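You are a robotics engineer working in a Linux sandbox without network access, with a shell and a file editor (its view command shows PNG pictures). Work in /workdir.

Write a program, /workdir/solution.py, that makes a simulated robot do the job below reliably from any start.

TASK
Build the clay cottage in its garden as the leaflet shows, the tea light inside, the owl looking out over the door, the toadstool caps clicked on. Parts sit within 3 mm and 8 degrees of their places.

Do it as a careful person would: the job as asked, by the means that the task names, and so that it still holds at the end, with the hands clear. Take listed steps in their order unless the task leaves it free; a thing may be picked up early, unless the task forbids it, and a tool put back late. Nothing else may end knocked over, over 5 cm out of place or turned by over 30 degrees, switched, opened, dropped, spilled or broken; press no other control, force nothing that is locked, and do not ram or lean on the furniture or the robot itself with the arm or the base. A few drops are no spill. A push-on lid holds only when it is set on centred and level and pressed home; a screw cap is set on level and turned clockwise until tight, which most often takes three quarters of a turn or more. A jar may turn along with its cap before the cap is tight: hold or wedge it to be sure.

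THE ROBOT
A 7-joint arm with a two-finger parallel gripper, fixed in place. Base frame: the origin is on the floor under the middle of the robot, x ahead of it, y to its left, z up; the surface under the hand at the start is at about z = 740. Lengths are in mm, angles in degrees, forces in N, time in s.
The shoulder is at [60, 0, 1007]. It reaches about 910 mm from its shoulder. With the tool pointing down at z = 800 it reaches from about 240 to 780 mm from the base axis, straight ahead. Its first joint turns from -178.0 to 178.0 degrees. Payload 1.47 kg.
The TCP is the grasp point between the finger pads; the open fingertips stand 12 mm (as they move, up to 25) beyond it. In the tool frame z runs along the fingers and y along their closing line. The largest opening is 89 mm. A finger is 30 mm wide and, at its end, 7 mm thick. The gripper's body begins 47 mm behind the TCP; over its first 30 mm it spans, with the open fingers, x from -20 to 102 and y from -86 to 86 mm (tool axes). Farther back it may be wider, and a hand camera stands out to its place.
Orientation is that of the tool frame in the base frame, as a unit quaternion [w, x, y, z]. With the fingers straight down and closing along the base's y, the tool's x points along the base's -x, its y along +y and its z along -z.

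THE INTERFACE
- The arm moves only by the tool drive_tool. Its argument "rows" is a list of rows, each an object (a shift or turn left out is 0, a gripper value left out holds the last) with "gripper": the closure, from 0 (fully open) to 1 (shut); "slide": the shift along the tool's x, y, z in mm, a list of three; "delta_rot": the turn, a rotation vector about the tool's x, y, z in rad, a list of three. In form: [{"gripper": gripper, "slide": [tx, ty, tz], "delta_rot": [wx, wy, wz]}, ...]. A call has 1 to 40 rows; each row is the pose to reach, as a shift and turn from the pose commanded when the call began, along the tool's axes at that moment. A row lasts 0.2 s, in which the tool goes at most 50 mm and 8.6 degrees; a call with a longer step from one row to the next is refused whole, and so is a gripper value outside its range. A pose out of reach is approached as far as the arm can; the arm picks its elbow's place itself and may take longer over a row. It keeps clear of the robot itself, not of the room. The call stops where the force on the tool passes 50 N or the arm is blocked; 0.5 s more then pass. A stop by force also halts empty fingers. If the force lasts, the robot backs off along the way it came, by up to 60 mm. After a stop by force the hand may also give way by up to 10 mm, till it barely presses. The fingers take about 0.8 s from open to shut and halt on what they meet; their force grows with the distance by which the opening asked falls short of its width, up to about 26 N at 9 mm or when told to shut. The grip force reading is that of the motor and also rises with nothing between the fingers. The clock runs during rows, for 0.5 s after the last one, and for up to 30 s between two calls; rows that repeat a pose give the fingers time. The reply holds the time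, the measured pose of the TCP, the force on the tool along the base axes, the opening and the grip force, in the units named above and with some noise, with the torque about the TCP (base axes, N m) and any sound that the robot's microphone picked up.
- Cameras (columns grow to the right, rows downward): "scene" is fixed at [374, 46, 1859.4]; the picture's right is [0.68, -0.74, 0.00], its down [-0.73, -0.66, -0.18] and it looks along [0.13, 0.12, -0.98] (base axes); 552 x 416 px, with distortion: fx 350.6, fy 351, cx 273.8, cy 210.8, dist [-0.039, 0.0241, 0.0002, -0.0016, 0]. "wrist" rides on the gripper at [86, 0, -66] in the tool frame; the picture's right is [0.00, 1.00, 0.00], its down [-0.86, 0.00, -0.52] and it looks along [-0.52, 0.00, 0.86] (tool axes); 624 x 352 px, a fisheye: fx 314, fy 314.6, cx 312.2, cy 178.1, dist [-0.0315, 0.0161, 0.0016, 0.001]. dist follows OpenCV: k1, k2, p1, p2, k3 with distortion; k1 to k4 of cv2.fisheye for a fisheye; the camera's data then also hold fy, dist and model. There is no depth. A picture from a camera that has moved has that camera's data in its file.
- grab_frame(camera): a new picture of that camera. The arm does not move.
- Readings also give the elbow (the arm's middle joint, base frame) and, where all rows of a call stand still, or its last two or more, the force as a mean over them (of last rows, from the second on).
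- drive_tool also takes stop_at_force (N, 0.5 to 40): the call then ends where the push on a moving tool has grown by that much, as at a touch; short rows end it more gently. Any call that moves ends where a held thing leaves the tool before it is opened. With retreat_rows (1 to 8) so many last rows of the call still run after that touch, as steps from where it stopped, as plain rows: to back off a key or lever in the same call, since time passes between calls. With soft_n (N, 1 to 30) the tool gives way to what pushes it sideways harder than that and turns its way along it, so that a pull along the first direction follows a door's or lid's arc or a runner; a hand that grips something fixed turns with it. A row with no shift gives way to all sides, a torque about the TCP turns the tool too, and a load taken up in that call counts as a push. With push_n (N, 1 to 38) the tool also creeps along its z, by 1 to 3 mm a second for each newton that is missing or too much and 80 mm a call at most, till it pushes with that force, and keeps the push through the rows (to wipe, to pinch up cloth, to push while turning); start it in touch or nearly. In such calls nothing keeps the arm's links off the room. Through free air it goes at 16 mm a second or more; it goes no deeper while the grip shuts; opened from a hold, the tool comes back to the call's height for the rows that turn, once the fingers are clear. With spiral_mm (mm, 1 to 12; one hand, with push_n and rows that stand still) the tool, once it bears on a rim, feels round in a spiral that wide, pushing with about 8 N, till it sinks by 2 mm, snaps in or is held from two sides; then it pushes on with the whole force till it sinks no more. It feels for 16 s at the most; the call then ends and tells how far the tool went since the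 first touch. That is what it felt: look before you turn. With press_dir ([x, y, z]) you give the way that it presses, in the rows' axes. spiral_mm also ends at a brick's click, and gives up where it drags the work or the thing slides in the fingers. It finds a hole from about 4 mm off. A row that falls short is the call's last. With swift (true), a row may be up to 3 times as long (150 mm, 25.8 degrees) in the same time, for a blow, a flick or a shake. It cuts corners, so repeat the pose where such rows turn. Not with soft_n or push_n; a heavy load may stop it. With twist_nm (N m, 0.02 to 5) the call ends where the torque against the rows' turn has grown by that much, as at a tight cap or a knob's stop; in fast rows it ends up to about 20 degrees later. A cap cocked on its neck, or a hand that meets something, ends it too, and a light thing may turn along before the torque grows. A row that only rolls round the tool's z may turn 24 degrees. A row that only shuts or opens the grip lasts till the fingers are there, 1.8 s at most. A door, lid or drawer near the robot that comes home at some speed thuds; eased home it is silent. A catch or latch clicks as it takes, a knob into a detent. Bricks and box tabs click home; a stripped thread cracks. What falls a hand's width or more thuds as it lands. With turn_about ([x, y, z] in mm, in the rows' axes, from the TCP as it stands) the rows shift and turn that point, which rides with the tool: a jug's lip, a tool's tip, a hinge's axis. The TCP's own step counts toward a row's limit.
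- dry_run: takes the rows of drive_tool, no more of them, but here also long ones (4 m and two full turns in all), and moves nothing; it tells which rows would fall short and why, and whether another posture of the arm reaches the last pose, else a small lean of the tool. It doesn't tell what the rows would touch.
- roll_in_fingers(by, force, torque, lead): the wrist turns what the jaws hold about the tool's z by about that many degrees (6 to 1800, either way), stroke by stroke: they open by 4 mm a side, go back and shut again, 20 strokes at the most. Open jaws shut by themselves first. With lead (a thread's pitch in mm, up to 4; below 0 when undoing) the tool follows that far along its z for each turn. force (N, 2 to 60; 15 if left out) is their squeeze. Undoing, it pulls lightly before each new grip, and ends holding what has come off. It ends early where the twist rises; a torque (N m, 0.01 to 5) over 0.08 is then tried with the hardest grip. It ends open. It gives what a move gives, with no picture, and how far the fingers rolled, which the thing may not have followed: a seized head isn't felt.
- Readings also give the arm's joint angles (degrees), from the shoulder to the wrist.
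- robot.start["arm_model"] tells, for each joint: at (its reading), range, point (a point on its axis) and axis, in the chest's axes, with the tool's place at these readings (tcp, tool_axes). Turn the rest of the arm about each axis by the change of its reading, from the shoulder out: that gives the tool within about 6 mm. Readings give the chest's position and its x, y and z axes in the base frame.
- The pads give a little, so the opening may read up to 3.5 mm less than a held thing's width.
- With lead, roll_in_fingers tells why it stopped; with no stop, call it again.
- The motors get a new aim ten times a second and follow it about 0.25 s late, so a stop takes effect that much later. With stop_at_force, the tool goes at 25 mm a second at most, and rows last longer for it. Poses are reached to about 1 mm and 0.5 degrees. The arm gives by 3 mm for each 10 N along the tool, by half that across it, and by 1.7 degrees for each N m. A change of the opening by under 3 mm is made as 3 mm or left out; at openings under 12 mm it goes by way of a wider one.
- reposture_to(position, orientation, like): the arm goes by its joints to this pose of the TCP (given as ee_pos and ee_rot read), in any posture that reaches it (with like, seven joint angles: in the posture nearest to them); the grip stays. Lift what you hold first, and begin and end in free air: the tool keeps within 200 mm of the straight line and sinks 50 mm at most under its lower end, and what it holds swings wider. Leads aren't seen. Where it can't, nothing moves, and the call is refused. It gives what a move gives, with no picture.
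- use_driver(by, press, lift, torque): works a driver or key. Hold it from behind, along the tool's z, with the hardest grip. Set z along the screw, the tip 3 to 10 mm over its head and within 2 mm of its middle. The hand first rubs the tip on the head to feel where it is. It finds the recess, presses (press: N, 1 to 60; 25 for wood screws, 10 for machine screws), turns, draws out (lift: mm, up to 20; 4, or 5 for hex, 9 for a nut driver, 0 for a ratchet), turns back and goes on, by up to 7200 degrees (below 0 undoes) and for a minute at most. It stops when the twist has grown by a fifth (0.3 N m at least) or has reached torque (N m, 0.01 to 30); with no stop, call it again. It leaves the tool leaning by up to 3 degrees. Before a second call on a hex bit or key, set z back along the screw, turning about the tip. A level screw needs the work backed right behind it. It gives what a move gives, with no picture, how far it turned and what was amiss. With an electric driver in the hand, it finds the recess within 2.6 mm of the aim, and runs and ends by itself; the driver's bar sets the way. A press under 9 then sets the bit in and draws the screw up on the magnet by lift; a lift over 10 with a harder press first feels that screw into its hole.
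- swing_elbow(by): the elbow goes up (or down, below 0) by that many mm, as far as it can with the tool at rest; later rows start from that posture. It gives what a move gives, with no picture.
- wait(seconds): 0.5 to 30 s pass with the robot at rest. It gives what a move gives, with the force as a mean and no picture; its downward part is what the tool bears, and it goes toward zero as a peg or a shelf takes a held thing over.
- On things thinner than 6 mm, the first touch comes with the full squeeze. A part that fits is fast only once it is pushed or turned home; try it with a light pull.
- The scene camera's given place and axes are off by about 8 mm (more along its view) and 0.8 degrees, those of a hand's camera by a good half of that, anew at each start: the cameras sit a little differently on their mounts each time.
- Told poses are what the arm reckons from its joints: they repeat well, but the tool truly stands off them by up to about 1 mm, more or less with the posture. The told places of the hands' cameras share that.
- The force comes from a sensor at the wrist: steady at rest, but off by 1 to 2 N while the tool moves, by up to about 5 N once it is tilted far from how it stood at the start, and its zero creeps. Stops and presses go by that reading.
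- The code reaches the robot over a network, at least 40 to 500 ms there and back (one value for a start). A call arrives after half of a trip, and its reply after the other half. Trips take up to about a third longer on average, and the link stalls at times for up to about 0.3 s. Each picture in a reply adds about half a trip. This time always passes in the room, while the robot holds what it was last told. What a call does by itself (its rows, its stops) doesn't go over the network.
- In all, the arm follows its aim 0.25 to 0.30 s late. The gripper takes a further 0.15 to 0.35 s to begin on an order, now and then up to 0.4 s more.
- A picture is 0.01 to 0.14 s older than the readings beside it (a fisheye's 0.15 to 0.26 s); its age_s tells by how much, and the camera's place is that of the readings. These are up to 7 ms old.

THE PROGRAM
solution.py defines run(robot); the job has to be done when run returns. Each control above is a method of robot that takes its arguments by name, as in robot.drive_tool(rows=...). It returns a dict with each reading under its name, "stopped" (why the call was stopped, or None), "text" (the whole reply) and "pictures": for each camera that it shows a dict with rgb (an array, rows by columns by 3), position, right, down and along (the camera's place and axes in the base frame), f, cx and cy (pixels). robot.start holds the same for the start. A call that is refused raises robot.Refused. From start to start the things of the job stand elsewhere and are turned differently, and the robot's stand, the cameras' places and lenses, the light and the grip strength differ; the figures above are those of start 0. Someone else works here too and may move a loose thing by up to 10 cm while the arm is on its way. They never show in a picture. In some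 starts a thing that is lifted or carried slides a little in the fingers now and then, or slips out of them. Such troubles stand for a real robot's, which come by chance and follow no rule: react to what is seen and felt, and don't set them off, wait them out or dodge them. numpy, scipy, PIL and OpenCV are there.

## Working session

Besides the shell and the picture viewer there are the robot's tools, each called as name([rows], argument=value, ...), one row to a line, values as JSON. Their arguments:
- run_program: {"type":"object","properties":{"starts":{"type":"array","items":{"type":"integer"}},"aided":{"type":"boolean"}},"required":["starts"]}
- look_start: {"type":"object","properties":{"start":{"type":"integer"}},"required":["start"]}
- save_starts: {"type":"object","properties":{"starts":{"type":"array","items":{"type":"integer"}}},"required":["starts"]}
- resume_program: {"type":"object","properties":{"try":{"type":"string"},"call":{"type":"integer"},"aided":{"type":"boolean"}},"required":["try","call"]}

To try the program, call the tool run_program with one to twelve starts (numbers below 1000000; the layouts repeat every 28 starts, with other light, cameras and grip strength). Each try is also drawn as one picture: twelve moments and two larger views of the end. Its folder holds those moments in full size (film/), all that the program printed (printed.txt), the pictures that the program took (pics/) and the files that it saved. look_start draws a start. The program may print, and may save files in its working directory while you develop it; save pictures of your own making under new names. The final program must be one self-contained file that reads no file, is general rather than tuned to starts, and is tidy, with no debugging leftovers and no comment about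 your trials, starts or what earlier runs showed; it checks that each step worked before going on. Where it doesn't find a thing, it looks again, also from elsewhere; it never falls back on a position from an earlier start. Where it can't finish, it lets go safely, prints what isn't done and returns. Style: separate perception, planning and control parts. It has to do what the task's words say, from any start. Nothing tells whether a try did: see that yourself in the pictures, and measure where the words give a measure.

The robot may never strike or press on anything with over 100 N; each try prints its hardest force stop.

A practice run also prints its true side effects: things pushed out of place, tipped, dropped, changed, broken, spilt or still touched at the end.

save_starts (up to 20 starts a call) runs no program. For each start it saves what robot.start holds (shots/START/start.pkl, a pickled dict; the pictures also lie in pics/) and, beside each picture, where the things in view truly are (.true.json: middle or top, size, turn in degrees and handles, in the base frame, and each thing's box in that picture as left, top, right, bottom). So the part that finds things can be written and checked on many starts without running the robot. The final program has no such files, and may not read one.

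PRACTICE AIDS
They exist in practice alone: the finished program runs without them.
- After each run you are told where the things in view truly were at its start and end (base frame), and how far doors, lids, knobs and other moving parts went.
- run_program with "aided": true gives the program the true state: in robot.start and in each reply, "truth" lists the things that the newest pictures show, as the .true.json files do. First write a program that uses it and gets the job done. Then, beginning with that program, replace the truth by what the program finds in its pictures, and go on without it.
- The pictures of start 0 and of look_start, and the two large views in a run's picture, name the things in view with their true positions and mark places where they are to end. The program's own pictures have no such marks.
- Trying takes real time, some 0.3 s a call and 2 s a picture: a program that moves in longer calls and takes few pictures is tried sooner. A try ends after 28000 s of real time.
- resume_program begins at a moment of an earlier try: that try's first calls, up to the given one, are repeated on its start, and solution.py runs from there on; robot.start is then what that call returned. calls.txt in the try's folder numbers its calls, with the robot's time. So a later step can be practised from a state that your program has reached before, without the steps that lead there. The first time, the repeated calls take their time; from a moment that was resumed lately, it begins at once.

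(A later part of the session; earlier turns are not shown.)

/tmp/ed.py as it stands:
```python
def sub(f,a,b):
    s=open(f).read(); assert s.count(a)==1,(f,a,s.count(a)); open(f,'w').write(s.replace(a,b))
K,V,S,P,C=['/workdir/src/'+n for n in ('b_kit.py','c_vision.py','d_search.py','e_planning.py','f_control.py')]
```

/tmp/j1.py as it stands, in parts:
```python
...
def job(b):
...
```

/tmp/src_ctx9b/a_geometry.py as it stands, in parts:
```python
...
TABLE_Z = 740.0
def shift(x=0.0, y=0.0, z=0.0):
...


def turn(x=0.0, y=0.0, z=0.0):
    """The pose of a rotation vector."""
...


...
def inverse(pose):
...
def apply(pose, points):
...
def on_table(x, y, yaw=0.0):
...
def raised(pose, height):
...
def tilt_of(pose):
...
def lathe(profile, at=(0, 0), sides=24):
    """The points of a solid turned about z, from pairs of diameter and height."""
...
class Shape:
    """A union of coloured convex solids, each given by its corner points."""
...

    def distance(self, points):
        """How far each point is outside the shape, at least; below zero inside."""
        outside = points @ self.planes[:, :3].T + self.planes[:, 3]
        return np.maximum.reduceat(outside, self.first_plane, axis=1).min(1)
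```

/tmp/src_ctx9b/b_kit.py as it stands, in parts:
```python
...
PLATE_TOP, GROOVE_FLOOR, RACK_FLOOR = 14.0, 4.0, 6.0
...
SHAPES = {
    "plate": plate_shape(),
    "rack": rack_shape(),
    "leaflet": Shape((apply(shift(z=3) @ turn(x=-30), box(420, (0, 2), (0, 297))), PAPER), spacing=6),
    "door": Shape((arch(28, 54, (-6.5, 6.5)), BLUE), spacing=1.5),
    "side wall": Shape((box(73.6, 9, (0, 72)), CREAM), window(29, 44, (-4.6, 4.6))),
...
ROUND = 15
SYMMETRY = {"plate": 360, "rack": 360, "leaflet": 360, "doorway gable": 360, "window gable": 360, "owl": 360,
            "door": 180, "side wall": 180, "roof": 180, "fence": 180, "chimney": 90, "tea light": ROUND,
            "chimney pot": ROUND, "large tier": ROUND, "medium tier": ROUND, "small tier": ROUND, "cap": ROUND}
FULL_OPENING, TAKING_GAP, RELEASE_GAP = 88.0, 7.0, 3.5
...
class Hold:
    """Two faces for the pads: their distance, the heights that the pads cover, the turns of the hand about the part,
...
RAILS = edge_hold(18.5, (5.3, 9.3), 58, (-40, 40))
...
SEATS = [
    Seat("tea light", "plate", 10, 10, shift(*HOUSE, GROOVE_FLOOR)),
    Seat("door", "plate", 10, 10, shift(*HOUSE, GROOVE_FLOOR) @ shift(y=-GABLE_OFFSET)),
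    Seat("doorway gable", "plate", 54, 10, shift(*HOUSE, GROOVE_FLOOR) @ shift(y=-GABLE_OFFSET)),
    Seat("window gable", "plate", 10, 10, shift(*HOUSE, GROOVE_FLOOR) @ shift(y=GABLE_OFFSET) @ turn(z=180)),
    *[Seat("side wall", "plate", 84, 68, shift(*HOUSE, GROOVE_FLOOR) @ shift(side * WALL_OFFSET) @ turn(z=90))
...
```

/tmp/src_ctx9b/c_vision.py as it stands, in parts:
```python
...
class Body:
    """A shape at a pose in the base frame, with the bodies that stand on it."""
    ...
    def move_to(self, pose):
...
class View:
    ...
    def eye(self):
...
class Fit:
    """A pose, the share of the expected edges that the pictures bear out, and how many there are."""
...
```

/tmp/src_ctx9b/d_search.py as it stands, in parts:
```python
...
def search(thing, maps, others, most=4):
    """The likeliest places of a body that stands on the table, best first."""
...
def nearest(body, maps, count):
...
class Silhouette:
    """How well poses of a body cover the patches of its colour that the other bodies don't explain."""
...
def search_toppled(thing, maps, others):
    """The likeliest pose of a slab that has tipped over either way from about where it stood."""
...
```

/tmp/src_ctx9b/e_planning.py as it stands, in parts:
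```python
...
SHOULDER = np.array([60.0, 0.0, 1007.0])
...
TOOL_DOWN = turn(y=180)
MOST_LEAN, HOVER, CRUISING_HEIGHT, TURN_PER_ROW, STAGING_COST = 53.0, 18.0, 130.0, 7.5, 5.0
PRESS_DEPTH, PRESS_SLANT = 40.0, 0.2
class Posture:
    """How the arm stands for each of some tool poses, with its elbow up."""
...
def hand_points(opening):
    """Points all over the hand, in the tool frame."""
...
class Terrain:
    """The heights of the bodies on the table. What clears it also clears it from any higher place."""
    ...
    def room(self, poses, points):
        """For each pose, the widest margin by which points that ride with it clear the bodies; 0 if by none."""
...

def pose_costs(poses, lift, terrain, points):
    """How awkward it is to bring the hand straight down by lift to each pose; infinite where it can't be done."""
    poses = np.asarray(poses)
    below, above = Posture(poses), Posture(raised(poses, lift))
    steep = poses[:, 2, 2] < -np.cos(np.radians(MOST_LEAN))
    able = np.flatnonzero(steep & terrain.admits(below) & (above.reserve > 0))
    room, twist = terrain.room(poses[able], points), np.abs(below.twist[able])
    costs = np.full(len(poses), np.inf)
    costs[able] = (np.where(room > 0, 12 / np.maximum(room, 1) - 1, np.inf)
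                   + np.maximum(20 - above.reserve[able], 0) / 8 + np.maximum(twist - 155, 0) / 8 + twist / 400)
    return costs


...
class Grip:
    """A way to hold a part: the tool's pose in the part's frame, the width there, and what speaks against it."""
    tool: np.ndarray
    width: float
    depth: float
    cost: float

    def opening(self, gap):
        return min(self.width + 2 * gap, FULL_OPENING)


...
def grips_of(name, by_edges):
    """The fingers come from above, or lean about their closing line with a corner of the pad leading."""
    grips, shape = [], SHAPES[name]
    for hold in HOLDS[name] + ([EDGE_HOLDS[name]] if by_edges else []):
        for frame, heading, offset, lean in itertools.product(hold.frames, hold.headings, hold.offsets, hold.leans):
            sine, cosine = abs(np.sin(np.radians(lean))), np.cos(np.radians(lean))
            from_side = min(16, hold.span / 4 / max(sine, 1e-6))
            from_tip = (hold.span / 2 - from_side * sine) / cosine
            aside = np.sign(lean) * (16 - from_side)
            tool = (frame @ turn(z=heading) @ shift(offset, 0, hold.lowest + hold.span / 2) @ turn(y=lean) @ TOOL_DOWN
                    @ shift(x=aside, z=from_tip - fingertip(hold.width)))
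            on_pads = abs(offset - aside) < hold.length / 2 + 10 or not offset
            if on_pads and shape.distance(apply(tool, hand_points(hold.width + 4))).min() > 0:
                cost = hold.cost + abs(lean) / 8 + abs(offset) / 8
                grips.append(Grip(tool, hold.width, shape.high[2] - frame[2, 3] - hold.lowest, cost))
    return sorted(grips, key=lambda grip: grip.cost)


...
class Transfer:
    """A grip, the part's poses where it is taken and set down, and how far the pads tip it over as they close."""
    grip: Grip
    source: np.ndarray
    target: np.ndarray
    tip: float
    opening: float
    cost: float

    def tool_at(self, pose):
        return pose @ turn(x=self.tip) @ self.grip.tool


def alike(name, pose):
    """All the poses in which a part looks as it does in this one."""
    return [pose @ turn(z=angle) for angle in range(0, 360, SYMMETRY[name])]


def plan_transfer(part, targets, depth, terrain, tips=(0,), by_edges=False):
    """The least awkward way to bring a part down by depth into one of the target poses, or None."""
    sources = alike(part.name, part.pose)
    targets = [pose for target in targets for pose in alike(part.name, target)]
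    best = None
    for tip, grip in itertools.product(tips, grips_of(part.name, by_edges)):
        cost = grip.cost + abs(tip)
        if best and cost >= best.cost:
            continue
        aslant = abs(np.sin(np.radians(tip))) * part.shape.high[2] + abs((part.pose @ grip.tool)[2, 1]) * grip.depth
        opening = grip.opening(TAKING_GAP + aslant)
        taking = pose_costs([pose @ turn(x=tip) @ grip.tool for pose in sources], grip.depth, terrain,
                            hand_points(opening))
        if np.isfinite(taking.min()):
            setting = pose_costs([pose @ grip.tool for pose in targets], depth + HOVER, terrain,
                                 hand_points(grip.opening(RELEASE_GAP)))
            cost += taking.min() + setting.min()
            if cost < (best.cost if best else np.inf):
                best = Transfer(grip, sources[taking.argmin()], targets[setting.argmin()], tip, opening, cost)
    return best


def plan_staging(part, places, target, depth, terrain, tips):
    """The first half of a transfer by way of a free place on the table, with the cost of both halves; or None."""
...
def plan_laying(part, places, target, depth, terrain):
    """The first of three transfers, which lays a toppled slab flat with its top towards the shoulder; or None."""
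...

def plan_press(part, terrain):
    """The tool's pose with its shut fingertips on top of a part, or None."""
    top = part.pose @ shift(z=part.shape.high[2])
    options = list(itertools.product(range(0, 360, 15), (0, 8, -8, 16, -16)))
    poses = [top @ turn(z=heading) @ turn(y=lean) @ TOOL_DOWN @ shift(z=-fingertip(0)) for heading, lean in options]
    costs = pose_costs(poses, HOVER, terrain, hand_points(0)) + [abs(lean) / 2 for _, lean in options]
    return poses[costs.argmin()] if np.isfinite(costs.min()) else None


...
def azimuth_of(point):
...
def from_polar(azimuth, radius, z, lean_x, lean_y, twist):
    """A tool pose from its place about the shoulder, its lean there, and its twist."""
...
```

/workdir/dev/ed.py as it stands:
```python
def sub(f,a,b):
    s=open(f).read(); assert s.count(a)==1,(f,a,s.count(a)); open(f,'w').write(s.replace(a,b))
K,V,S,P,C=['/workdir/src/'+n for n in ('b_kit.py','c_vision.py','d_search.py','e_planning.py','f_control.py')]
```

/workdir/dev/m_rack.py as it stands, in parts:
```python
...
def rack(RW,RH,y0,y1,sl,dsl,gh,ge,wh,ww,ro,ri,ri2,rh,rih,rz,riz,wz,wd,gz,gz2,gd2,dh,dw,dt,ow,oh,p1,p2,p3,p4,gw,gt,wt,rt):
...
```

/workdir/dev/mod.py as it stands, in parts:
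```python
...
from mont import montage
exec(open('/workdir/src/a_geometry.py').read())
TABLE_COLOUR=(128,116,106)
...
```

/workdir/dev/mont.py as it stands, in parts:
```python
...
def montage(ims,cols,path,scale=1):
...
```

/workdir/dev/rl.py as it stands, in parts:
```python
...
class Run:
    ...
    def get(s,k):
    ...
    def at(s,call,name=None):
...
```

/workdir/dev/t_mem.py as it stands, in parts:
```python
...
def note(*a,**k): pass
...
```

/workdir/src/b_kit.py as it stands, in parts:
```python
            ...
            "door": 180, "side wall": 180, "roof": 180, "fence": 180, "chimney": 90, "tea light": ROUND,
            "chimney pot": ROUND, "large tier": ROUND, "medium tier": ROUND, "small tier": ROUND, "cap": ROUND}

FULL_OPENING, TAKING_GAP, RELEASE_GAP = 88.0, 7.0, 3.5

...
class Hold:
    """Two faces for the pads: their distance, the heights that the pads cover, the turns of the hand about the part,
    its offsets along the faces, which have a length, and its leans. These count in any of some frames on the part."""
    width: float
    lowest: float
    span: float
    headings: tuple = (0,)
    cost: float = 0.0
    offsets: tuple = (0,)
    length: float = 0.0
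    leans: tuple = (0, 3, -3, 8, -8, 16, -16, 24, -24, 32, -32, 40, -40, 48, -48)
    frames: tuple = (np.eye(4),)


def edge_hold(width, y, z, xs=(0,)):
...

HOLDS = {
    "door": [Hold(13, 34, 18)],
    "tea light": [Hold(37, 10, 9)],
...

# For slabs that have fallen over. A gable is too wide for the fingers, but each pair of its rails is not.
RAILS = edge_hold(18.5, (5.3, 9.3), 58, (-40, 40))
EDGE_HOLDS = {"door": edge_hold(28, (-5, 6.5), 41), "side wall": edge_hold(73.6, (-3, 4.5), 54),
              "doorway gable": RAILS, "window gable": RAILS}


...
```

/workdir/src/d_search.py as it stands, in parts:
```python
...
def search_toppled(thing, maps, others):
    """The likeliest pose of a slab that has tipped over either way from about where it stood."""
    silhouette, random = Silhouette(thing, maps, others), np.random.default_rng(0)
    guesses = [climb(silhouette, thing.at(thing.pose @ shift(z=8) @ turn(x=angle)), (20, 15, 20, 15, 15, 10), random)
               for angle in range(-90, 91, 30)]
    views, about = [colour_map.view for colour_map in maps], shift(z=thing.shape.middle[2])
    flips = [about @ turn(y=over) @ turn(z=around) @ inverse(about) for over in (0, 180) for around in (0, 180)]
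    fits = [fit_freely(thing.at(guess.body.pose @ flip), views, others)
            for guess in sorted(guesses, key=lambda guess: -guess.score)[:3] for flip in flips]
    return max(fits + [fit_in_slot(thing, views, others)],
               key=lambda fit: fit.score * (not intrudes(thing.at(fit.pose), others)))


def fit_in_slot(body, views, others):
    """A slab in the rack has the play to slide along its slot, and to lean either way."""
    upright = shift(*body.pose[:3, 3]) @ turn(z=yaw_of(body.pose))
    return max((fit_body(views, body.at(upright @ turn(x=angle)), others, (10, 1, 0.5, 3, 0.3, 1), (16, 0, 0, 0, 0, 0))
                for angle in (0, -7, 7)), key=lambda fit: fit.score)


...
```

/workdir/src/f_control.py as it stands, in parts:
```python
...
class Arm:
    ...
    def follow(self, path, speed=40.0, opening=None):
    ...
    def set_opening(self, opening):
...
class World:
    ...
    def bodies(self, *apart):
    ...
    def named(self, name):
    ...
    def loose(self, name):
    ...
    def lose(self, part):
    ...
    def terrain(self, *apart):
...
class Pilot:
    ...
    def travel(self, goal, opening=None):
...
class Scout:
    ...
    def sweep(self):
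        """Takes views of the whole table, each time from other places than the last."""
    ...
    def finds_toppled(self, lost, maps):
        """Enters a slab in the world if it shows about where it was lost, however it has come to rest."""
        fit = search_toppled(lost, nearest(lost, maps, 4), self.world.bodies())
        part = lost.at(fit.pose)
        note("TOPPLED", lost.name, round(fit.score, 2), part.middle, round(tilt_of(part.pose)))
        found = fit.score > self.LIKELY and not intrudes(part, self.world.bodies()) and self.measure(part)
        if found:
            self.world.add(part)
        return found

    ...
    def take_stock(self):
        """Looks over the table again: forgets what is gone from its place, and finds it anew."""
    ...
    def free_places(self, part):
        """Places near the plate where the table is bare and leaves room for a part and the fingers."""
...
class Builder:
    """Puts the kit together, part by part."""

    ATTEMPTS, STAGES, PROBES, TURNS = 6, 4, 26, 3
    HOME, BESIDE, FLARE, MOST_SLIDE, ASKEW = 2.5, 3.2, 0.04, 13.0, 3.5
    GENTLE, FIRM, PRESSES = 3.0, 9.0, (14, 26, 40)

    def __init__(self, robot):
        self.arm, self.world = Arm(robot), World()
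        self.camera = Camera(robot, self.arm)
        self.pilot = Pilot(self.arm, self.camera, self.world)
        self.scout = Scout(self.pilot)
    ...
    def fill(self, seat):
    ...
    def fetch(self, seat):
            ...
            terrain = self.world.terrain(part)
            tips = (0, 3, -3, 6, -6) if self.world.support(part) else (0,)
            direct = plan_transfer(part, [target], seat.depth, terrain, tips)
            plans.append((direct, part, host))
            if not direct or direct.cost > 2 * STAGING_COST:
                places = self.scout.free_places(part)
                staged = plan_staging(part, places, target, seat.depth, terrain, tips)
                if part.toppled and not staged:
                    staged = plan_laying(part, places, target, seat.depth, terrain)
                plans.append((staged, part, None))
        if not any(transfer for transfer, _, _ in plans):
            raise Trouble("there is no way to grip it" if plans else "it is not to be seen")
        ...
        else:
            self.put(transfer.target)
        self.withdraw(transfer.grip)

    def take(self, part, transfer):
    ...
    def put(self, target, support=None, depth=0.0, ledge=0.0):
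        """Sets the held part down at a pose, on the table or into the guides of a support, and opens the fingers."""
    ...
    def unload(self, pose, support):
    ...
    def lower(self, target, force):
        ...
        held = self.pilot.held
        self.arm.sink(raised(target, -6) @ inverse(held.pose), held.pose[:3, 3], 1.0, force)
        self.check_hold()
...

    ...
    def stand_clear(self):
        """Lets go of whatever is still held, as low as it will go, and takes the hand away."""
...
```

```bash
cd /workdir && python3 - <<'EOF'
exec(open('/workdir/dev/ed.py').read())
sub(K,'''HOLDS = {
    "door": [Hold(13''','''def band_hold(width):
    """A hold across a tier's band, from its side or from below."""
    return Hold(width, -4.5, 9, frames=[shift(z=4.5) @ turn(y=angle) for angle in (90, 180, 270)])


HOLDS = {
    "door": [Hold(13''')
sub(K,'''# For slabs that have fallen over. A gable''','''# For parts that have fallen over. A gable''')
sub(K,'''              "doorway gable": RAILS, "window gable": RAILS}
''','''              "doorway gable": RAILS, "window gable": RAILS,
              "large tier": band_hold(54), "medium tier": band_hold(44), "small tier": band_hold(32)}

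# The tilts at which a tier comes to rest after a tumble: on its top, or on the side of its cone.
RESTS = {"large tier": (180, 148.6), "medium tier": (180, 139.8), "small tier": (122,)}
''')
sub(K,'''"small tier": ROUND, "cap": ROUND}''','''"small tier": ROUND, "cap": ROUND,
            "tumbled tier": 360}''')
sub(S,'''def fit_in_slot(''','''def search_tumbled(thing, maps, others):
    """The likeliest pose of a tier that has tumbled to anywhere on the table; it scores nothing if it is upright."""
    upright = max([sighting.score for sighting in search(thing, maps, others)], default=0)
    fits = [Fit(thing.pose, 0.0, 0)]
    for tilt in RESTS[thing.name]:
        rest = raised(turn(y=tilt), -apply(turn(y=tilt), thing.shape.corners)[:, 2].min())
        shape = Shape(*[(apply(rest, points), colour) for points, colour in thing.shape.solids])
        fits += [Fit(sighting.body.pose @ rest, sighting.score, 0)
                 for sighting in search(Body("tumbled tier", shape, rest), maps, others, 2) if sighting.score > upright]
    return max(fits, key=lambda fit: fit.score)


def fit_in_slot(''')
sub(P,'''                   + np.maximum(20 - above.reserve[able], 0) / 8 + np.maximum(twist - 155, 0) / 8 + twist / 400)
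''','''                   + np.maximum(20 - above.reserve[able], 0) / 8 + np.maximum(twist - 155, 0) / 8 + twist / 400
                   + 100 * np.maximum(np.abs(poses[able, 2, 1]) - 0.15, 0))
''')
sub(P,'''    """A grip, the part's poses where it is taken and set down, and how far the pads tip it over as they close."""
    grip: Grip
    source: np.ndarray
    target: np.ndarray
''','''    """A grip, the part's poses where it is taken, set down and at rest, and how far the closing pads tip it over."""
    grip: Grip
    source: np.ndarray
    target: np.ndarray
    rest: np.ndarray
''')
sub(P,'''                best = Transfer(grip, sources[taking.argmin()], targets[setting.argmin()], tip, opening, cost)
''','''                target = targets[setting.argmin()]
                best = Transfer(grip, sources[taking.argmin()], target, target, tip, opening, cost)
''')
sub(P,'''def plan_press(''','''def plan_righting(part, places, rack, terrain):
    """A transfer that sets a tumbled tier on its rim so that it falls flat, or else stands it in the door's slot."""
    radius = part.shape.high[0]
    for tilt, (x, y, _) in itertools.product((20, 40), places):
        tipped = shift(radius) @ turn(y=tilt) @ shift(-radius)
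        targets = [on_table(x, y, yaw) @ tipped for yaw in range(0, 360, 30)]
        transfer = plan_transfer(part, targets, 0, terrain, by_edges=True)
        if transfer:
            transfer.rest = on_table(x, y)
            return transfer
    on_edge = shift(-6.5, 0, RACK_FLOOR + radius) @ turn(y=90)
    return plan_transfer(part, [rack.pose @ turn(z=side) @ on_edge for side in (90, -90)], 0, terrain, by_edges=True)


def plan_press(''')
sub(C,'''        """Enters a slab in the world if it shows about where it was lost, however it has come to rest."""
        fit = search_toppled(lost, nearest(lost, maps, 4), self.world.bodies())
''','''        """Enters a lost part in the world if it shows to have fallen over."""
        fit = (search_tumbled if lost.name in RESTS else search_toppled)(lost, maps, self.world.bodies())
''')
sub(S,'''    silhouette, random = Silhouette(thing, maps, others), np.random.default_rng(0)
''','''    maps = nearest(thing, maps, 4)
    silhouette, random = Silhouette(thing, maps, others), np.random.default_rng(0)
''')
sub(C,'''                    staged = plan_laying(part, places, target, seat.depth, terrain)
''','''                    staged = (plan_righting(part, places, self.world.named("rack"), terrain) if part.name in RESTS
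                              else plan_laying(part, places, target, seat.depth, terrain))
''')
sub(C,'''            self.put(transfer.target)
''','''            self.put(transfer.target)
            part.move_to(transfer.rest)
''')
EOF
cat > dev/t_tier.py <<'EOF'
exec(open('/workdir/dev/rl.py').read())
for run in sys.argv[1:]:
    R0=Run(run); f=[f for f in R0.fits if f['name']=='large tier' and len(f['others'])>3][0]
    B=[Body(n,SHAPES[n],P) for n,P in f['others']]+[Body(f['name'],SHAPES[f['name']],f['fit'])]
    plate=[b for b in B if b.name=='plate'][0]; rack=[b for b in B if b.name=='rack'][0]
    for name in RESTS:
      part0=[b for b in B if b.name==name][0]; others=[b for b in B if b is not part0]; T=Terrain(others)
      seat=[s for s in SEATS if s.name==name][0]; target=plate.pose@seat.pose
      az=azimuth_of(plate.middle)
      places=np.array([from_polar(az+s,r,TABLE_Z,0,0,0)[:3,3] for s in range(-75,76,5) for r in range(380,621,30)])
      disc=lathe([(sh*min(part0.shape.radius+35,85),0) for sh in (0.4,0.8,1.2,1.6,2)])
      places=places[T.room([shift(*p) for p in places],disc+(0,0,1))>=12]; places=places[np.argsort(np.linalg.norm(places-part0.middle,axis=1))][:6]
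      for tilt in RESTS[name]:
       for yaw in ((0,) if tilt==180 else (0,90,180,270)):
        rest=raised(turn(y=tilt),-apply(turn(y=tilt),part0.shape.corners)[:,2].min())
        part=part0.at(on_table(*part0.pose[:2,3],azimuth_of(part0.middle)+yaw)@rest); out=[]; t=time.time()
        for k in range(4):
            tr=plan_transfer(part,[target],seat.depth,T)
            if tr: out.append('seat'); break
            tr=plan_staging(part,places,target,seat.depth,T,(0,)) or plan_righting(part,places,rack,T)
            if not tr: out.append('NONE'); break
            out.append('%d(%d>%d c%.0f)'%(round(tilt_of(tr.target)),180-tilt_of(tr.source@tr.grip.tool),180-tilt_of(tr.target@tr.grip.tool),tr.cost)); part=part.at(tr.rest)
        print(run[-3:],name,tilt,yaw,round(np.hypot(*(part0.middle-SHOULDER)[:2])),*out,'%.0fs'%(time.time()-t))
EOF
python3 dev/t_tier.py 031_start159 050_start165
```

```text
159 large tier 180 0 509 NONE 3s
159 large tier 148.6 0 509 90(26>32 c4) 20(47>22 c8) seat 4s
159 large tier 148.6 90 509 90(50>7 c1) seat 3s
159 large tier 148.6 180 509 90(50>7 c1) seat 3s
159 large tier 148.6 270 509 90(50>7 c1) seat 3s
159 medium tier 180 0 638 NONE 3s
159 medium tier 139.8 0 638 90(9>40 c5) 40(0>49 c0) seat 4s
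159 medium tier 139.8 90 638 90(49>0 c0) 40(16>34 c2) seat 5s
159 medium tier 139.8 180 638 90(46>2 c0) 40(16>34 c2) seat 4s
159 medium tier 139.8 270 638 90(46>2 c1) 40(16>34 c2) seat 5s
159 small tier 122 0 688 90(8>40 c5) 40(7>41 c1) seat 4s
159 small tier 122 90 688 90(32>0 c1) 40(7>41 c1) seat 4s
159 small tier 122 180 688 90(31>0 c0) 40(8>41 c3) seat 4s
159 small tier 122 270 688 90(32>0 c1) 40(7>41 c1) seat 4s
165 large tier 180 0 700 NONE 2s
165 large tier 148.6 0 700 NONE 2s
165 large tier 148.6 90 700 90(20>40 c5) 40(0>49 c0) seat 4s
165 large tier 148.6 180 700 90(50>7 c1) 20(48>22 c6) seat 2s
165 large tier 148.6 270 700 90(20>40 c5) 40(0>49 c0) seat 4s
165 medium tier 180 0 607 NONE 3s
165 medium tier 139.8 0 607 90(9>40 c5) 40(0>49 c0) seat 4s
165 medium tier 139.8 90 607 90(49>0 c0) 40(0>49 c0) seat 5s
165 medium tier 139.8 180 607 90(49>0 c0) 40(0>49 c0) seat 4s
165 medium tier 139.8 270 607 90(41>7 c1) 40(0>49 c0) seat 5s
165 small tier 122 0 782 NONE 1s
165 small tier 122 90 782 NONE 1s
165 small tier 122 180 782 90(27>7 c9) 40(8>41 c1) seat 4s
165 small tier 122 270 782 90(27>48 c37) 40(7>41 c1) seat 3s
```

```bash
cd /workdir && cat > /tmp/t.py <<'EOF'
exec(open('/workdir/dev/rl.py').read())
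R0=Run('031_start159'); f=[f for f in R0.fits if f['name']=='large tier' and len(f['others'])>3][0]
B=[Body(n,SHAPES[n],P) for n,P in f['others']]+[Body(f['name'],SHAPES[f['name']],f['fit'])]
rack=[b for b in B if b.name=='rack'][0]
for name in ('large tier','medium tier'):
  part0=[b for b in B if b.name==name][0]; T=Terrain([b for b in B if b is not part0]); r=part0.shape.high[0]
  src=alike(name,on_table(*part0.pose[:2,3])@shift(z=20)@turn(y=180))
  tg=[p for side in (90,-90) for p in alike(name,rack.pose@turn(z=side)@shift(-6.5,0,RACK_FLOOR+r)@turn(y=90))]
  for g in grips_of(name,True):
    S=np.array([p@g.tool for p in src]); G=np.array([p@g.tool for p in tg]); G=G[(np.abs(G[:,2,1])<0.01)&(G[:,2,2]<-0.5)]
    if S[0,2,2]<-0.5 and len(G):
        print(name,'src lean',round(180-tilt_of(S[0])),'cam',S[0,2,0].round(1),'minz',apply(S[0],hand_points(68))[:,2].min().round(1),'cost',pose_costs(S,20,T,hand_points(68)).min().round(1),
          '| tgt lean',round(180-tilt_of(G[0])),'cam',G[0,2,0].round(1),'minz',apply(G[0],hand_points(61))[:,2].min().round(1),pose_costs(G,18,T,hand_points(61)),Posture(G).reserve)
EOF
python3 /tmp/t.py
```

```text
large tier src lean 58 cam -0.8 minz 682.5 cost inf | tgt lean 32 cam 0.5 minz 770.3 [0.05 2.29] [ 56.67 162.87]
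large tier src lean 32 cam 0.5 minz 753.5 cost 0.0 | tgt lean 58 cam -0.8 minz 700.3 [inf inf] [ 8.47 39.32]
large tier src lean 32 cam -0.5 minz 753.5 cost 0.0 | tgt lean 58 cam 0.8 minz 749.4 [inf inf] [ 8.47 39.32]
large tier src lean 58 cam 0.8 minz 732.1 cost inf | tgt lean 32 cam -0.5 minz 770.3 [1.09 0.03] [ 56.67 162.87]
large tier src lean 50 cam -0.8 minz 699.2 cost inf | tgt lean 40 cam 0.6 minz 770.2 [0.06 2.27] [ 33.55 127.64]
large tier src lean 40 cam 0.6 minz 753.3 cost 0.0 | tgt lean 50 cam -0.8 minz 717.0 [inf inf] [ 0.36 68.91]
large tier src lean 40 cam -0.6 minz 738.6 cost inf | tgt lean 50 cam 0.8 minz 750.8 [inf inf] [ 0.36 68.91]
large tier src lean 50 cam 0.8 minz 733.7 cost inf | tgt lean 40 cam -0.6 minz 756.5 [0.39 1.03] [ 33.55 127.64]
large tier src lean 42 cam -0.7 minz 717.1 cost inf | tgt lean 48 cam 0.7 minz 770.1 [0.74 2.23] [15.73 93.97]
large tier src lean 48 cam 0.7 minz 753.0 cost 0.0 | tgt lean 42 cam -0.7 minz 735.0 [inf inf] [ 11.15 100.83]
large tier src lean 48 cam -0.7 minz 722.4 cost inf | tgt lean 42 cam 0.7 minz 752.7 [12.25   inf] [ 11.15 100.83]
large tier src lean 42 cam 0.7 minz 735.8 cost inf | tgt lean 48 cam -0.7 minz 740.3 [inf inf] [15.73 93.97]
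medium tier src lean 58 cam -0.8 minz 683.2 cost inf | tgt lean 32 cam 0.5 minz 766.5 [0.05 2.3 ] [ 55.94 162.38]
medium tier src lean 32 cam 0.5 minz 754.8 cost 0.0 | tgt lean 58 cam -0.8 minz 696.1 [inf inf] [ 9.34 37.79]
medium tier src lean 32 cam -0.5 minz 754.8 cost 0.2 | tgt lean 58 cam 0.8 minz 745.2 [inf inf] [ 9.34 37.79]
medium tier src lean 58 cam 0.8 minz 732.9 cost inf | tgt lean 32 cam -0.5 minz 766.5 [1.06 0.02] [ 55.94 162.38]
medium tier src lean 50 cam -0.8 minz 700.1 cost inf | tgt lean 40 cam 0.6 minz 766.3 [0.06 2.28] [ 32.69 126.88]
medium tier src lean 40 cam 0.6 minz 754.4 cost 0.0 | tgt lean 50 cam -0.8 minz 713.0 [inf inf] [ 0.17 67.67]
medium tier src lean 40 cam -0.6 minz 739.7 cost inf | tgt lean 50 cam 0.8 minz 746.7 [inf inf] [ 0.17 67.67]
medium tier src lean 50 cam 0.8 minz 734.6 cost inf | tgt lean 40 cam -0.6 minz 752.6 [0.39  inf] [ 32.69 126.88]
medium tier src lean 42 cam -0.7 minz 718.2 cost inf | tgt lean 48 cam 0.7 minz 766.0 [0.84 2.24] [14.98 92.93]
medium tier src lean 48 cam 0.7 minz 754.0 cost 0.0 | tgt lean 42 cam -0.7 minz 731.1 [inf inf] [10.38 99.87]
medium tier src lean 48 cam -0.7 minz 723.4 cost inf | tgt lean 42 cam 0.7 minz 748.8 [inf inf] [10.38 99.87]
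medium tier src lean 42 cam 0.7 minz 736.9 cost inf | tgt lean 48 cam -0.7 minz 736.3 [inf inf] [14.98 92.93]
```

```bash
cd /workdir && python3 - <<'EOF'
exec(open('/workdir/dev/ed.py').read())
s=open(P).read(); a=s.index('def plan_righting('); b=s.index('def plan_press(')
s=s[:a]+'''def plan_righting(part, places, rack, terrain):
    """The next transfer for a tumbled tier, or None.

    If it can be, it is set on its rim so that it falls flat; else on edge in the door's slot, to be gripped anew
    from there; else it is just brought within easier reach.
    """
    def plan(pose, x, y):
        return plan_transfer(part, [on_table(x, y, yaw) @ pose for yaw in range(0, 360, 30)], 0, terrain, by_edges=True)

    radius = part.shape.high[0]
    for tilt, (x, y, _) in itertools.product((20, 40), places):
        transfer = plan(shift(radius) @ turn(y=tilt) @ shift(-radius), x, y)
        if transfer:
            transfer.rest = on_table(x, y)
            return transfer
    on_edge = shift(-2, 0, RACK_FLOOR + 2) @ turn(y=98) @ shift(-radius, 0, -4.5)
    transfer = plan_transfer(part, [rack.pose @ turn(z=side) @ on_edge for side in (90, -90)], 0, terrain, by_edges=True)
    for x, y, _ in places:
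        transfer = transfer or plan(part.shape.resting(tilt_of(part.pose)), x, y)
    return transfer


'''+s[b:]
open(P,'w').write(s)
sub('/workdir/src/a_geometry.py','''    def distance(self, points):''','''    def resting(self, tilt):
        """The pose in which the shape, tipped over about y, touches z = 0."""
        return raised(turn(y=tilt), -apply(turn(y=tilt), self.corners)[:, 2].min())

    def distance(self, points):''')
sub(S,'''    for tilt in RESTS[thing.name]:
        rest = raised(turn(y=tilt), -apply(turn(y=tilt), thing.shape.corners)[:, 2].min())
''','''    for rest in map(thing.shape.resting, RESTS[thing.name]):
''')
sub(C,'ATTEMPTS, STAGES, PROBES, TURNS = 6, 4, 26, 3','ATTEMPTS, STAGES, PROBES, TURNS = 6, 5, 26, 3')
EOF
sed -i 's/for k in range(4)/for k in range(5)/' dev/t_tier.py; python3 dev/t_tier.py 031_start159 050_start165 050_start176 050_start172
```

```text
159 large tier 180 0 509 98(48>34 c7) 40(7>49 c0) seat 5s
159 large tier 148.6 0 509 98(26>24 c4) 40(7>49 c0) seat 5s
159 large tier 148.6 90 509 98(50>0 c1) 40(24>34 c2) seat 5s
159 large tier 148.6 180 509 98(50>0 c1) 40(24>34 c2) seat 5s
159 large tier 148.6 270 509 98(50>0 c1) 40(24>34 c2) seat 5s
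159 medium tier 180 0 638 98(48>34 c18) 40(7>49 c0) seat 4s
159 medium tier 139.8 0 638 98(9>32 c5) 40(7>49 c0) seat 4s
159 medium tier 139.8 90 638 98(49>8 c0) 40(8>49 c2) seat 4s
159 medium tier 139.8 180 638 98(46>5 c0) 40(8>49 c2) seat 3s
159 medium tier 139.8 270 638 98(46>5 c1) 40(8>49 c2) seat 4s
159 small tier 122 0 688 98(8>32 c5) 40(15>41 c1) seat 4s
159 small tier 122 90 688 98(32>7 c1) 40(15>41 c1) seat 4s
159 small tier 122 180 688 98(31>8 c0) 40(16>41 c3) seat 4s
159 small tier 122 270 688 98(32>7 c1) 40(15>41 c1) seat 4s
165 large tier 180 0 700 98(48>33 c6) 20(50>29 c17) seat 3s
165 large tier 148.6 0 700 98(19>42 c19) 40(7>49 c0) seat 4s
165 large tier 148.6 90 700 98(20>31 c5) 20(50>29 c17) seat 3s
165 large tier 148.6 180 700 98(50>0 c1) 20(50>29 c17) seat 2s
165 large tier 148.6 270 700 98(20>31 c5) 20(50>29 c17) seat 3s
165 medium tier 180 0 607 98(48>34 c17) 40(7>49 c0) seat 4s
165 medium tier 139.8 0 607 98(9>32 c5) 40(7>49 c0) seat 4s
165 medium tier 139.8 90 607 98(49>8 c0) 40(8>49 c0) seat 4s
165 medium tier 139.8 180 607 98(49>8 c0) 40(8>49 c0) seat 4s
165 medium tier 139.8 270 607 98(41>0 c1) 40(8>49 c0) seat 4s
165 small tier 122 0 782 NONE 1s
165 small tier 122 90 782 NONE 1s
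165 small tier 122 180 782 98(27>0 c9) 40(16>41 c1) seat 3s
165 small tier 122 270 782 98(27>40 c37) 40(15>41 c1) seat 3s
176 large tier 180 0 765 98(48>33 c6) seat 1s
176 large tier 148.6 0 765 149(31>31 c0) 98(51>0 c3) seat 5s
176 large tier 148.6 90 765 98(20>31 c8) seat 1s
176 large tier 148.6 180 765 98(50>0 c1) seat 1s
176 large tier 148.6 270 765 98(20>31 c8) seat 1s
176 medium tier 180 0 644 98(48>34 c17) 40(7>49 c0) seat 4s
176 medium tier 139.8 0 644 98(1>40 c6) 40(7>49 c0) seat 4s
176 medium tier 139.8 90 644 98(49>8 c0) 40(8>49 c0) seat 4s
176 medium tier 139.8 180 644 98(49>8 c0) 40(8>49 c0) seat 4s
176 medium tier 139.8 270 644 98(49>8 c0) 40(8>49 c0) seat 4s
176 small tier 122 0 498 98(15>8 c3) 40(15>41 c1) seat 5s
176 small tier 122 90 498 98(31>8 c0) 40(16>41 c1) seat 5s
176 small tier 122 180 498 98(31>8 c0) 40(16>41 c1) seat 5s
176 small tier 122 270 498 98(31>8 c0) 40(16>41 c1) seat 5s
172 large tier 180 0 400 98(47>33 c6) 40(24>34 c2) seat 5s
172 large tier 148.6 0 400 98(20>31 c8) 40(24>34 c2) seat 4s
172 large tier 148.6 90 400 98(50>0 c1) 40(24>34 c2) seat 5s
172 large tier 148.6 180 400 98(34>15 c4) 40(24>34 c2) seat 5s
172 large tier 148.6 270 400 98(26>23 c4) 40(24>34 c2) seat 5s
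172 medium tier 180 0 623 98(48>34 c21) 40(7>49 c0) seat 5s
172 medium tier 139.8 0 623 98(9>32 c5) 40(7>49 c0) seat 4s
172 medium tier 139.8 90 623 98(49>8 c0) 40(24>34 c2) seat 4s
172 medium tier 139.8 180 623 98(49>8 c0) 40(24>34 c2) seat 4s
172 medium tier 139.8 270 623 98(33>7 c2) 40(24>34 c2) seat 4s
172 small tier 122 0 449 98(32>7 c0) 40(15>41 c1) seat 5s
172 small tier 122 90 449 98(32>7 c0) 40(15>41 c1) seat 4s
172 small tier 122 180 449 98(31>8 c0) 40(16>41 c4) seat 5s
172 small tier 122 270 449 98(31>8 c0) 40(16>41 c4) seat 4s
```

```bash
cd /workdir && cat > dev/j_tier.py <<'EOF'
def job(b):
    def truth(tag):
        o=b.camera.robot.grab_frame(camera="wrist"); note(tag,[(t['name'],t['centre'],t.get('tilt'),t['yaw']) for t in o['truth'] if t['name'].startswith(NAME.split()[0])])
        if b.pilot.held:
            h=b.pilot.held.at(b.arm.pose@b.pilot.held.pose); note('   believed',h.middle,round(tilt_of(h.pose),1),b.arm.opening)
    td=Builder.touch_down; wd=Builder.withdraw
    def touch(self,*a):
        truth('HOVER'); return td(self,*a)
    def withdraw(self,*a): wd(self,*a); truth('LEFT')
    Builder.touch_down=touch; Builder.withdraw=withdraw
    part=b.world.loose(NAME)[0]
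    if TILT:
        b.pilot.rest(); b.scout.sweep()
        places=b.scout.free_places(part); T=b.world.terrain(part)
        tr=plan_transfer(part,[on_table(*places[0][:2],yaw)@part.shape.resting(TILT) for yaw in range(0,360,30)],0,T,by_edges=True) 
        if tr is None: tr=plan_transfer(part,[on_table(*places[0][:2],yaw)@raised(part.shape.resting(TILT),14) for yaw in range(0,360,30)],0,T,by_edges=True) 
        b.take(part,tr); b.pilot.travel(raised(tr.target,HOVER)@inverse(b.pilot.held.pose)); b.arm.follow([tr.tool_at(tr.target)],3.); b.arm.set_opening(70); b.unload(tr.target,None); b.withdraw(tr.grip)
    b.world.lose(part)
    b.pilot.rest(); b.scout.take_stock()
    b.ATTEMPTS=2
    b.fill([s for s in SEATS if s.name==NAME][0])
    b.stand_clear()
EOF
(echo "NAME='large tier';TILT=0"; cat dev/j_tier.py) > /tmp/j1.py; python3 dev/restore.py 031_start159 288 /tmp/j1.py; sed -n 278,293p runs/029_start159/calls.txt
```

```text
278 754.9 s drive_tool
279 755.4 s grab_frame
280 759.4 s drive_tool
281 759.9 s grab_frame
282 764.0 s drive_tool
283 764.5 s grab_frame
284 773.9 s drive_tool
285 777.0 s drive_tool
286 777.5 s grab_frame
287 779.7 s drive_tool
288 783.5 s drive_tool
289 785.9 s drive_tool
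290 786.3 s grab_frame
291 789.9 s drive_tool
292 792.1 s reposture_to
293 794.0 s drive_tool
```

resume_program(try="029_start159", call=292, aided=true)

```text
start 159: the program ran to its end; ended at 1053 s after 91 calls; force stops 0; side effects: ct fir large on the floor; picture: runs/051_start159/film.png
truly, at the start (base frame, mm): garden plate middle [450.0, 243.0, 780.0], turned 156.0 degrees; electric tea light middle [865.0, 114.0, 758.0], turned 43.0 degrees; cottage door middle [266.0, 357.0, 773.0], turned -42.0 degrees; doorway gable middle [372.0, 475.0, 802.0], turned -42.0 degrees; cottage side wall middle [301.0, 396.0, 782.0], turned -42.0 degrees; window gable middle [406.0, 514.0, 802.0], turned -42.0 degrees; cottage side wall middle [335.0, 434.0, 782.0], turned -42.0 degrees; cottage roof middle [734.0, 127.0, 783.0], turned -43.0 degrees; chimney middle [577.0, 75.0, 759.0], turned 71.0 degrees; chimney pot middle [786.0, 39.0, 748.0], turned 180.0 degrees; little owl middle [692.0, 41.0, 759.0], turned -125.0 degrees; large fir tier middle [226.0, 481.0, 750.0], turned -147.0 degrees; medium fir tier middle [529.0, 431.0, 750.0], turned 119.0 degrees; small fir tier middle [407.0, 594.0, 757.0], turned 126.0 degrees; picket fence middle [622.0, 25.0, 759.0], turned 8.0 degrees; picket fence middle [661.0, -120.0, 759.0], turned -79.0 degrees
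truly, at the end (base frame, mm): garden plate middle [450.0, 243.0, 780.0], turned 156.0 degrees; window gable middle [462.0, 168.0, 800.0], turned -24.0 degrees; cottage roof middle [478.0, 204.0, 841.0], turned -24.0 degrees; chimney middle [464.0, 172.0, 894.0], turned 156.0 degrees; chimney pot middle [465.0, 172.0, 913.0], turned -167.0 degrees; little owl middle [494.0, 237.0, 894.0], turned 156.0 degrees; large fir tier middle [-35.0, 271.0, 10.0], turned -15.0 degrees; medium fir tier middle [529.0, 431.0, 750.0], turned 119.0 degrees; small fir tier middle [407.0, 594.0, 757.0], turned 126.0 degrees; picket fence middle [622.0, 25.0, 759.0], turned 8.0 degrees; picket fence middle [661.0, -120.0, 759.0], turned -79.0 degrees; toadstool cap middle [615.0, 444.0, 749.0], turned 65.0 degrees; toadstool cap middle [701.0, 286.0, 749.0], turned -54.0 degrees; cottage leaflet middle [756.0, 520.0, 873.0], turned -48.0 degrees; slab holder middle [377.0, 479.0, 747.0], turned -41.0 degrees
large tier: the large tier is not where it was
large tier: it is not to be seen
JOB TROUBLE the large tier could not be put in its place
```

```bash
cd /workdir && cat runs/051_start159/notes.txt | grep -v "  fit" | grep -v stock | grep -v racked | cut -c1-170 | head -50
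```

```text
[23] TOPPLED large tier 0.8 [281.17 473.7  749.98] 180
[30] measure large tier 0.76 [-0.25 -0.72  0.82  0.15 -0.31  1.  ]
[30] == large tier 18.0 w 54 lean 132 tip 0 STAGING [None, 18.0]
[37] measure large tier 0.69 [ 0.12 -0.24 -0.31  0.13  0.02 -1.62]
[42] gripped 52.9 54 [-0.33  0.38 -0.56  0.03  0.12  0.06]
[47] HOVER [('large fir tier', [273.0, 361.0, 793.0], 99, -9.0)]
[47]    believed [272.94 360.86 792.27] 98.1 52.5
[49] lower 3.0 [-1.76  0.25 -0.62 -0.15  0.21 -0.16] 
[50] heard thud
[52] LEFT [('large fir tier', [-35.0, 271.0, 10.0], 0, -15.0)]
[52] == large tier 0.5 w 54 lean 93 tip 0 STAGING [None, 0.5]
[59] measure large tier 0.06 [ 4.1   2.05 -3.78  1.31  1.38 -0.32]
[59] TROUBLE the large tier is not where it was
[82] TOPPLED large tier 0.0 [271.94 357.14 779.4 ] 97
[82] large tier [0.48, 0.41, 0.39, 0.23, 0.0, 0.0] [527.71 247.76]
[89] CLOSER large tier 0.0
[89] TROUBLE it is not to be seen
[90] cpu 52 s
```

```bash
cd /workdir && grep "stock rack" runs/051_start159/notes.txt; python3 - <<'EOF'
exec(open('/workdir/dev/rl.py').read())
R=Run('051_start159')
for c,n,k,o in R.moves:
    if 47<=c<=52: print(c,n,len(k.get('rows',[])),o['time_s'],o['ee_pos'],o['force'],o['torque'],o['opening'],o['stopped'],o.get('heard'))
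for v in R.views:
    if v['call'] in (23,37,47,52,55,59): print(v['call'],[(t['name'],t['centre'],t['yaw']) for t in v['truth'] if 'holder' in t['name'] or 'large' in t['name']])
montage([v['rgb'][:,:,::-1].copy() for v in R.views if v['call'] in (37,47,52,59)],2,'/workdir/v/m.png')
EOF
ls runs/051_start159/film
```

```text
[23] stock rack 0.78
[82] stock rack 0.48
48 drive_tool 3 929.4 [255.2, 340.8, 802.1] [0.1, 0.4, -0.8] [-0.03, 0.02, -0.03] 52.5 None None
49 drive_tool 27 934.4 [254.6, 340.5, 786.1] [0.3, 0.1, -0.1] [-0.05, 0.08, -0.01] 52.5 stopped in row 20: the force on the tool changed by as much as was asked; the commanded pose now lies on the row's line, as far along as the tool got None
50 drive_tool 2 936.2 [254.6, 340.6, 786.1] [0.6, 0.6, 0.3] [-0.08, 0.11, 0.0] 60.7 None thud
51 drive_tool 9 939.1 [255.2, 340.8, 811.7] [0.5, 0.4, -0.2] [-0.02, 0.06, 0.0] 60.7 None None
23 []
37 []
47 [('large fir tier', [273.0, 361.0, 793.0], -9.0)]
52 [('large fir tier', [-35.0, 271.0, 10.0], -15.0)]
55 [('large fir tier', [-35.0, 271.0, 10.0], -15.0)]
59 [('large fir tier', [-35.0, 271.0, 10.0], -15.0)]
00_0s.png
01_32s.png
02_80s.png
03_138s.png
04_181s.png
05_228s.png
06_331s.png
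07_416s.png
08_522s.png
09_648s.png
10_910s.png
11_1053s.png
```

View /workdir/v/m.png

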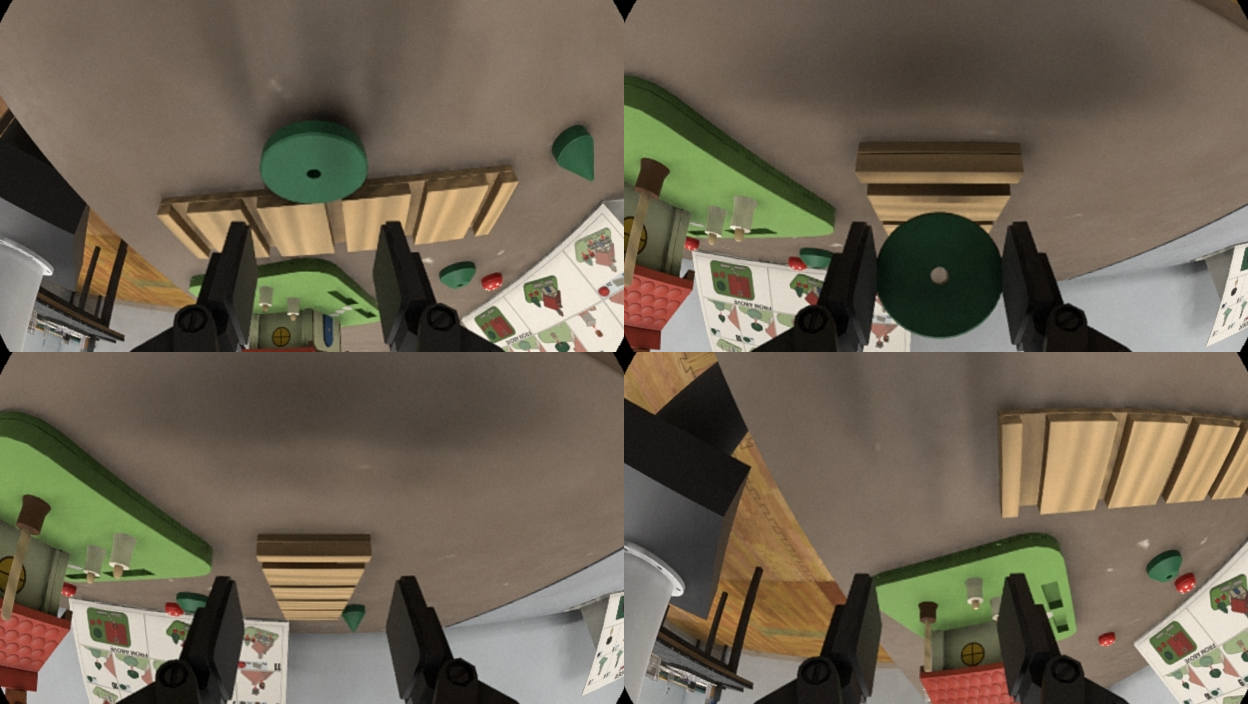

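```bash
cd /workdir && python3 - <<'EOF'
exec(open('/workdir/dev/ed.py').read())
s=open(P).read(); a=s.index('def plan_righting('); b=s.index('def plan_press(')
s=s[:a]+'''def plan_righting(part, places, terrain):
    """The next transfer for a tumbled tier, or None.

    It is let go on its rim, or just above, so that it falls flat; if the hand can't turn it that far, it is laid
    down where a new grip may.
    """
    def plan(pose):
        targets = [on_table(x, y, yaw) @ pose for x, y, _ in places for yaw in range(0, 360, 30)]
        return plan_transfer(part, targets, 0, terrain, by_edges=True) if targets else None

    rim = shift(part.shape.high[0])
    for gap, share in itertools.product((0, 8, 16, 24), (0.6, 0.8, 1)):
        tipped = raised(rim @ turn(y=share * TIPPING[part.name]) @ inverse(rim), gap)
        transfer = plan(tipped)
        if transfer:
            transfer.rest = transfer.target @ inverse(tipped)
            transfer.target = raised(transfer.target, OVERTRAVEL * bool(gap))
            return transfer
    return next(filter(None, (plan(part.shape.resting(tilt)) for tilt in RESTS[part.name])), None)


'''+s[b:]
open(P,'w').write(s)
sub(P,'''twist / 400
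                   + 100 * np.maximum(np.abs(poses[able, 2, 1]) - 0.15, 0))
''','''twist / 400)
''')
sub(P,'MOST_LEAN, HOVER, CRUISING_HEIGHT, TURN_PER_ROW, STAGING_COST = 53.0, 18.0, 130.0, 7.5, 5.0','HOVER, OVERTRAVEL, CRUISING_HEIGHT, TURN_PER_ROW, STAGING_COST = 18.0, 6.0, 130.0, 7.5, 5.0')
sub(P,'def pose_costs(poses, lift, terrain, points):','def pose_costs(poses, lift, terrain, points, most_lean=MOST_LEAN):')
sub(P,'np.radians(MOST_LEAN)','np.radians(most_lean)')
sub(P,'''    depth: float
    cost: float

    def opening''','''    depth: float
    most_lean: float
    cost: float

    def opening''')
sub(P,'''                grips.append(Grip(tool, hold.width, shape.high[2] - frame[2, 3] - hold.lowest, cost))''',
'''                grips.append(Grip(tool, hold.width, shape.high[2] - frame[2, 3] - hold.lowest, hold.most_lean, cost))''')
sub(P,'''                            hand_points(opening))''','''                            hand_points(opening), grip.most_lean)''')
sub(P,'''                                 hand_points(grip.opening(RELEASE_GAP)))''','''                                 hand_points(grip.opening(RELEASE_GAP)), grip.most_lean)''')
sub(P,'''    """All the poses in which a part looks as it does in this one."""
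    return [pose @ turn(z=angle) for angle in range(0, 360, SYMMETRY[name])]''','''    """The poses in which a part looks as it does in this one; a tier on its side keeps its y axis level."""
    on_side = name in RESTS and abs(pose[2, 2]) < 0.95
    return [pose @ turn(z=angle) for angle in range(0, 360, 360 if on_side else SYMMETRY[name])]''')
sub(K,'FULL_OPENING, TAKING_GAP, RELEASE_GAP = 88.0, 7.0, 3.5','FULL_OPENING, TAKING_GAP, RELEASE_GAP, MOST_LEAN = 88.0, 7.0, 3.5, 53.0')
sub(K,'''    frames: tuple = (np.eye(4),)
''','''    frames: tuple = (np.eye(4),)
    most_lean: float = MOST_LEAN
''')
sub(K,'''    return Hold(width, -4.5, 9, frames=[shift(z=4.5) @ turn(y=angle) for angle in (90, 180, 270)])''',
'''    frames = [shift(z=4.5) @ turn(y=-angle) for angle in range(60, 181, 4)]
    return Hold(width, -5, 10, (0, 180), 0, (0, 5, -5, 10, -10), 2, (0,), frames, 66)''')
sub(K,'''# The tilts at which a tier comes to rest after a tumble: on its top, or on the side of its cone.
RESTS = {"large tier": (180, 148.6), "medium tier": (180, 139.8), "small tier": (122,)}
''','''# The tilts at which a tier may rest after a tumble, on its cone or its top, and from which it still falls flat.
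RESTS = {"large tier": (180,), "medium tier": (139.8, 180), "small tier": (122,)}
TIPPING = {"large tier": 68, "medium tier": 62, "small tier": 48}
''')
sub(C,'''                    staged = (plan_righting(part, places, self.world.named("rack"), terrain) if part.name in RESTS''','''                    staged = (plan_righting(part, places, terrain) if part.name in RESTS''')
sub(C,'raised(target, -6) @ inverse(held.pose)','raised(target, -OVERTRAVEL) @ inverse(held.pose)')
EOF
sed -i 's/plan_righting(part,places,rack,T)/plan_righting(part,places,T)/; s/c%.0f)/c%.0f gap %.0f)/; s/,tr.cost));/,tr.cost,apply(tr.target,part.shape.corners)[:,2].min()-740));/' dev/t_tier.py; python3 dev/t_tier.py 031_start159 050_start165 050_start172
```

```text
159 large tier 180 0 509 68(63>48 c1 gap 30) seat 22s
159 medium tier 139.8 0 638 62(11>65 c0 gap 0) seat 2s
159 medium tier 139.8 90 638 50(55>34 c1 gap 0) seat 2s
159 medium tier 139.8 180 638 50(27>62 c4 gap 0) seat 2s
159 medium tier 139.8 270 638 50(35>54 c0 gap 0) seat 2s
159 medium tier 180 0 638 140(23>16 c0 gap 0) 50(55>34 c1 gap 0) seat 18s
159 small tier 122 0 688 122(2>2 c0 gap 0) 38(17>65 c3 gap 0) seat 6s
159 small tier 122 90 688 38(21>61 c1 gap 0) seat 2s
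159 small tier 122 180 688 38(57>25 c1 gap 0) seat 2s
159 small tier 122 270 688 38(22>61 c2 gap 0) seat 3s
165 large tier 180 0 700 68(63>48 c1 gap 30) seat 15s
165 medium tier 139.8 0 607 62(15>61 c0 gap 0) seat 2s
165 medium tier 139.8 90 607 50(35>54 c0 gap 0) seat 2s
165 medium tier 139.8 180 607 50(63>26 c0 gap 0) seat 2s
165 medium tier 139.8 270 607 50(27>62 c0 gap 0) seat 2s
165 medium tier 180 0 607 140(15>24 c0 gap 0) 50(59>30 c0 gap 0) seat 21s
165 small tier 122 0 782 122(18>18 c1 gap 0) 38(17>65 c1 gap 0) seat 5s
165 small tier 122 90 782 NONE 2s
165 small tier 122 180 782 38(17>65 c5 gap 0) seat 1s
165 small tier 122 270 782 NONE 2s
172 large tier 180 0 400 68(63>48 c1 gap 30) seat 23s
172 medium tier 139.8 0 623 62(11>65 c0 gap 0) seat 2s
172 medium tier 139.8 90 623 50(35>54 c0 gap 0) seat 2s
172 medium tier 139.8 180 623 50(63>26 c0 gap 0) seat 2s
172 medium tier 139.8 270 623 50(27>62 c0 gap 0) seat 2s
172 medium tier 180 0 623 140(16>24 c0 gap 0) 50(55>34 c0 gap 0) seat 21s
172 small tier 122 0 449 38(34>49 c1 gap 0) seat 3s
172 small tier 122 90 449 38(49>33 c0 gap 0) seat 3s
172 small tier 122 180 449 38(53>29 c0 gap 0) seat 3s
172 small tier 122 270 449 38(49>33 c0 gap 0) seat 3s
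```

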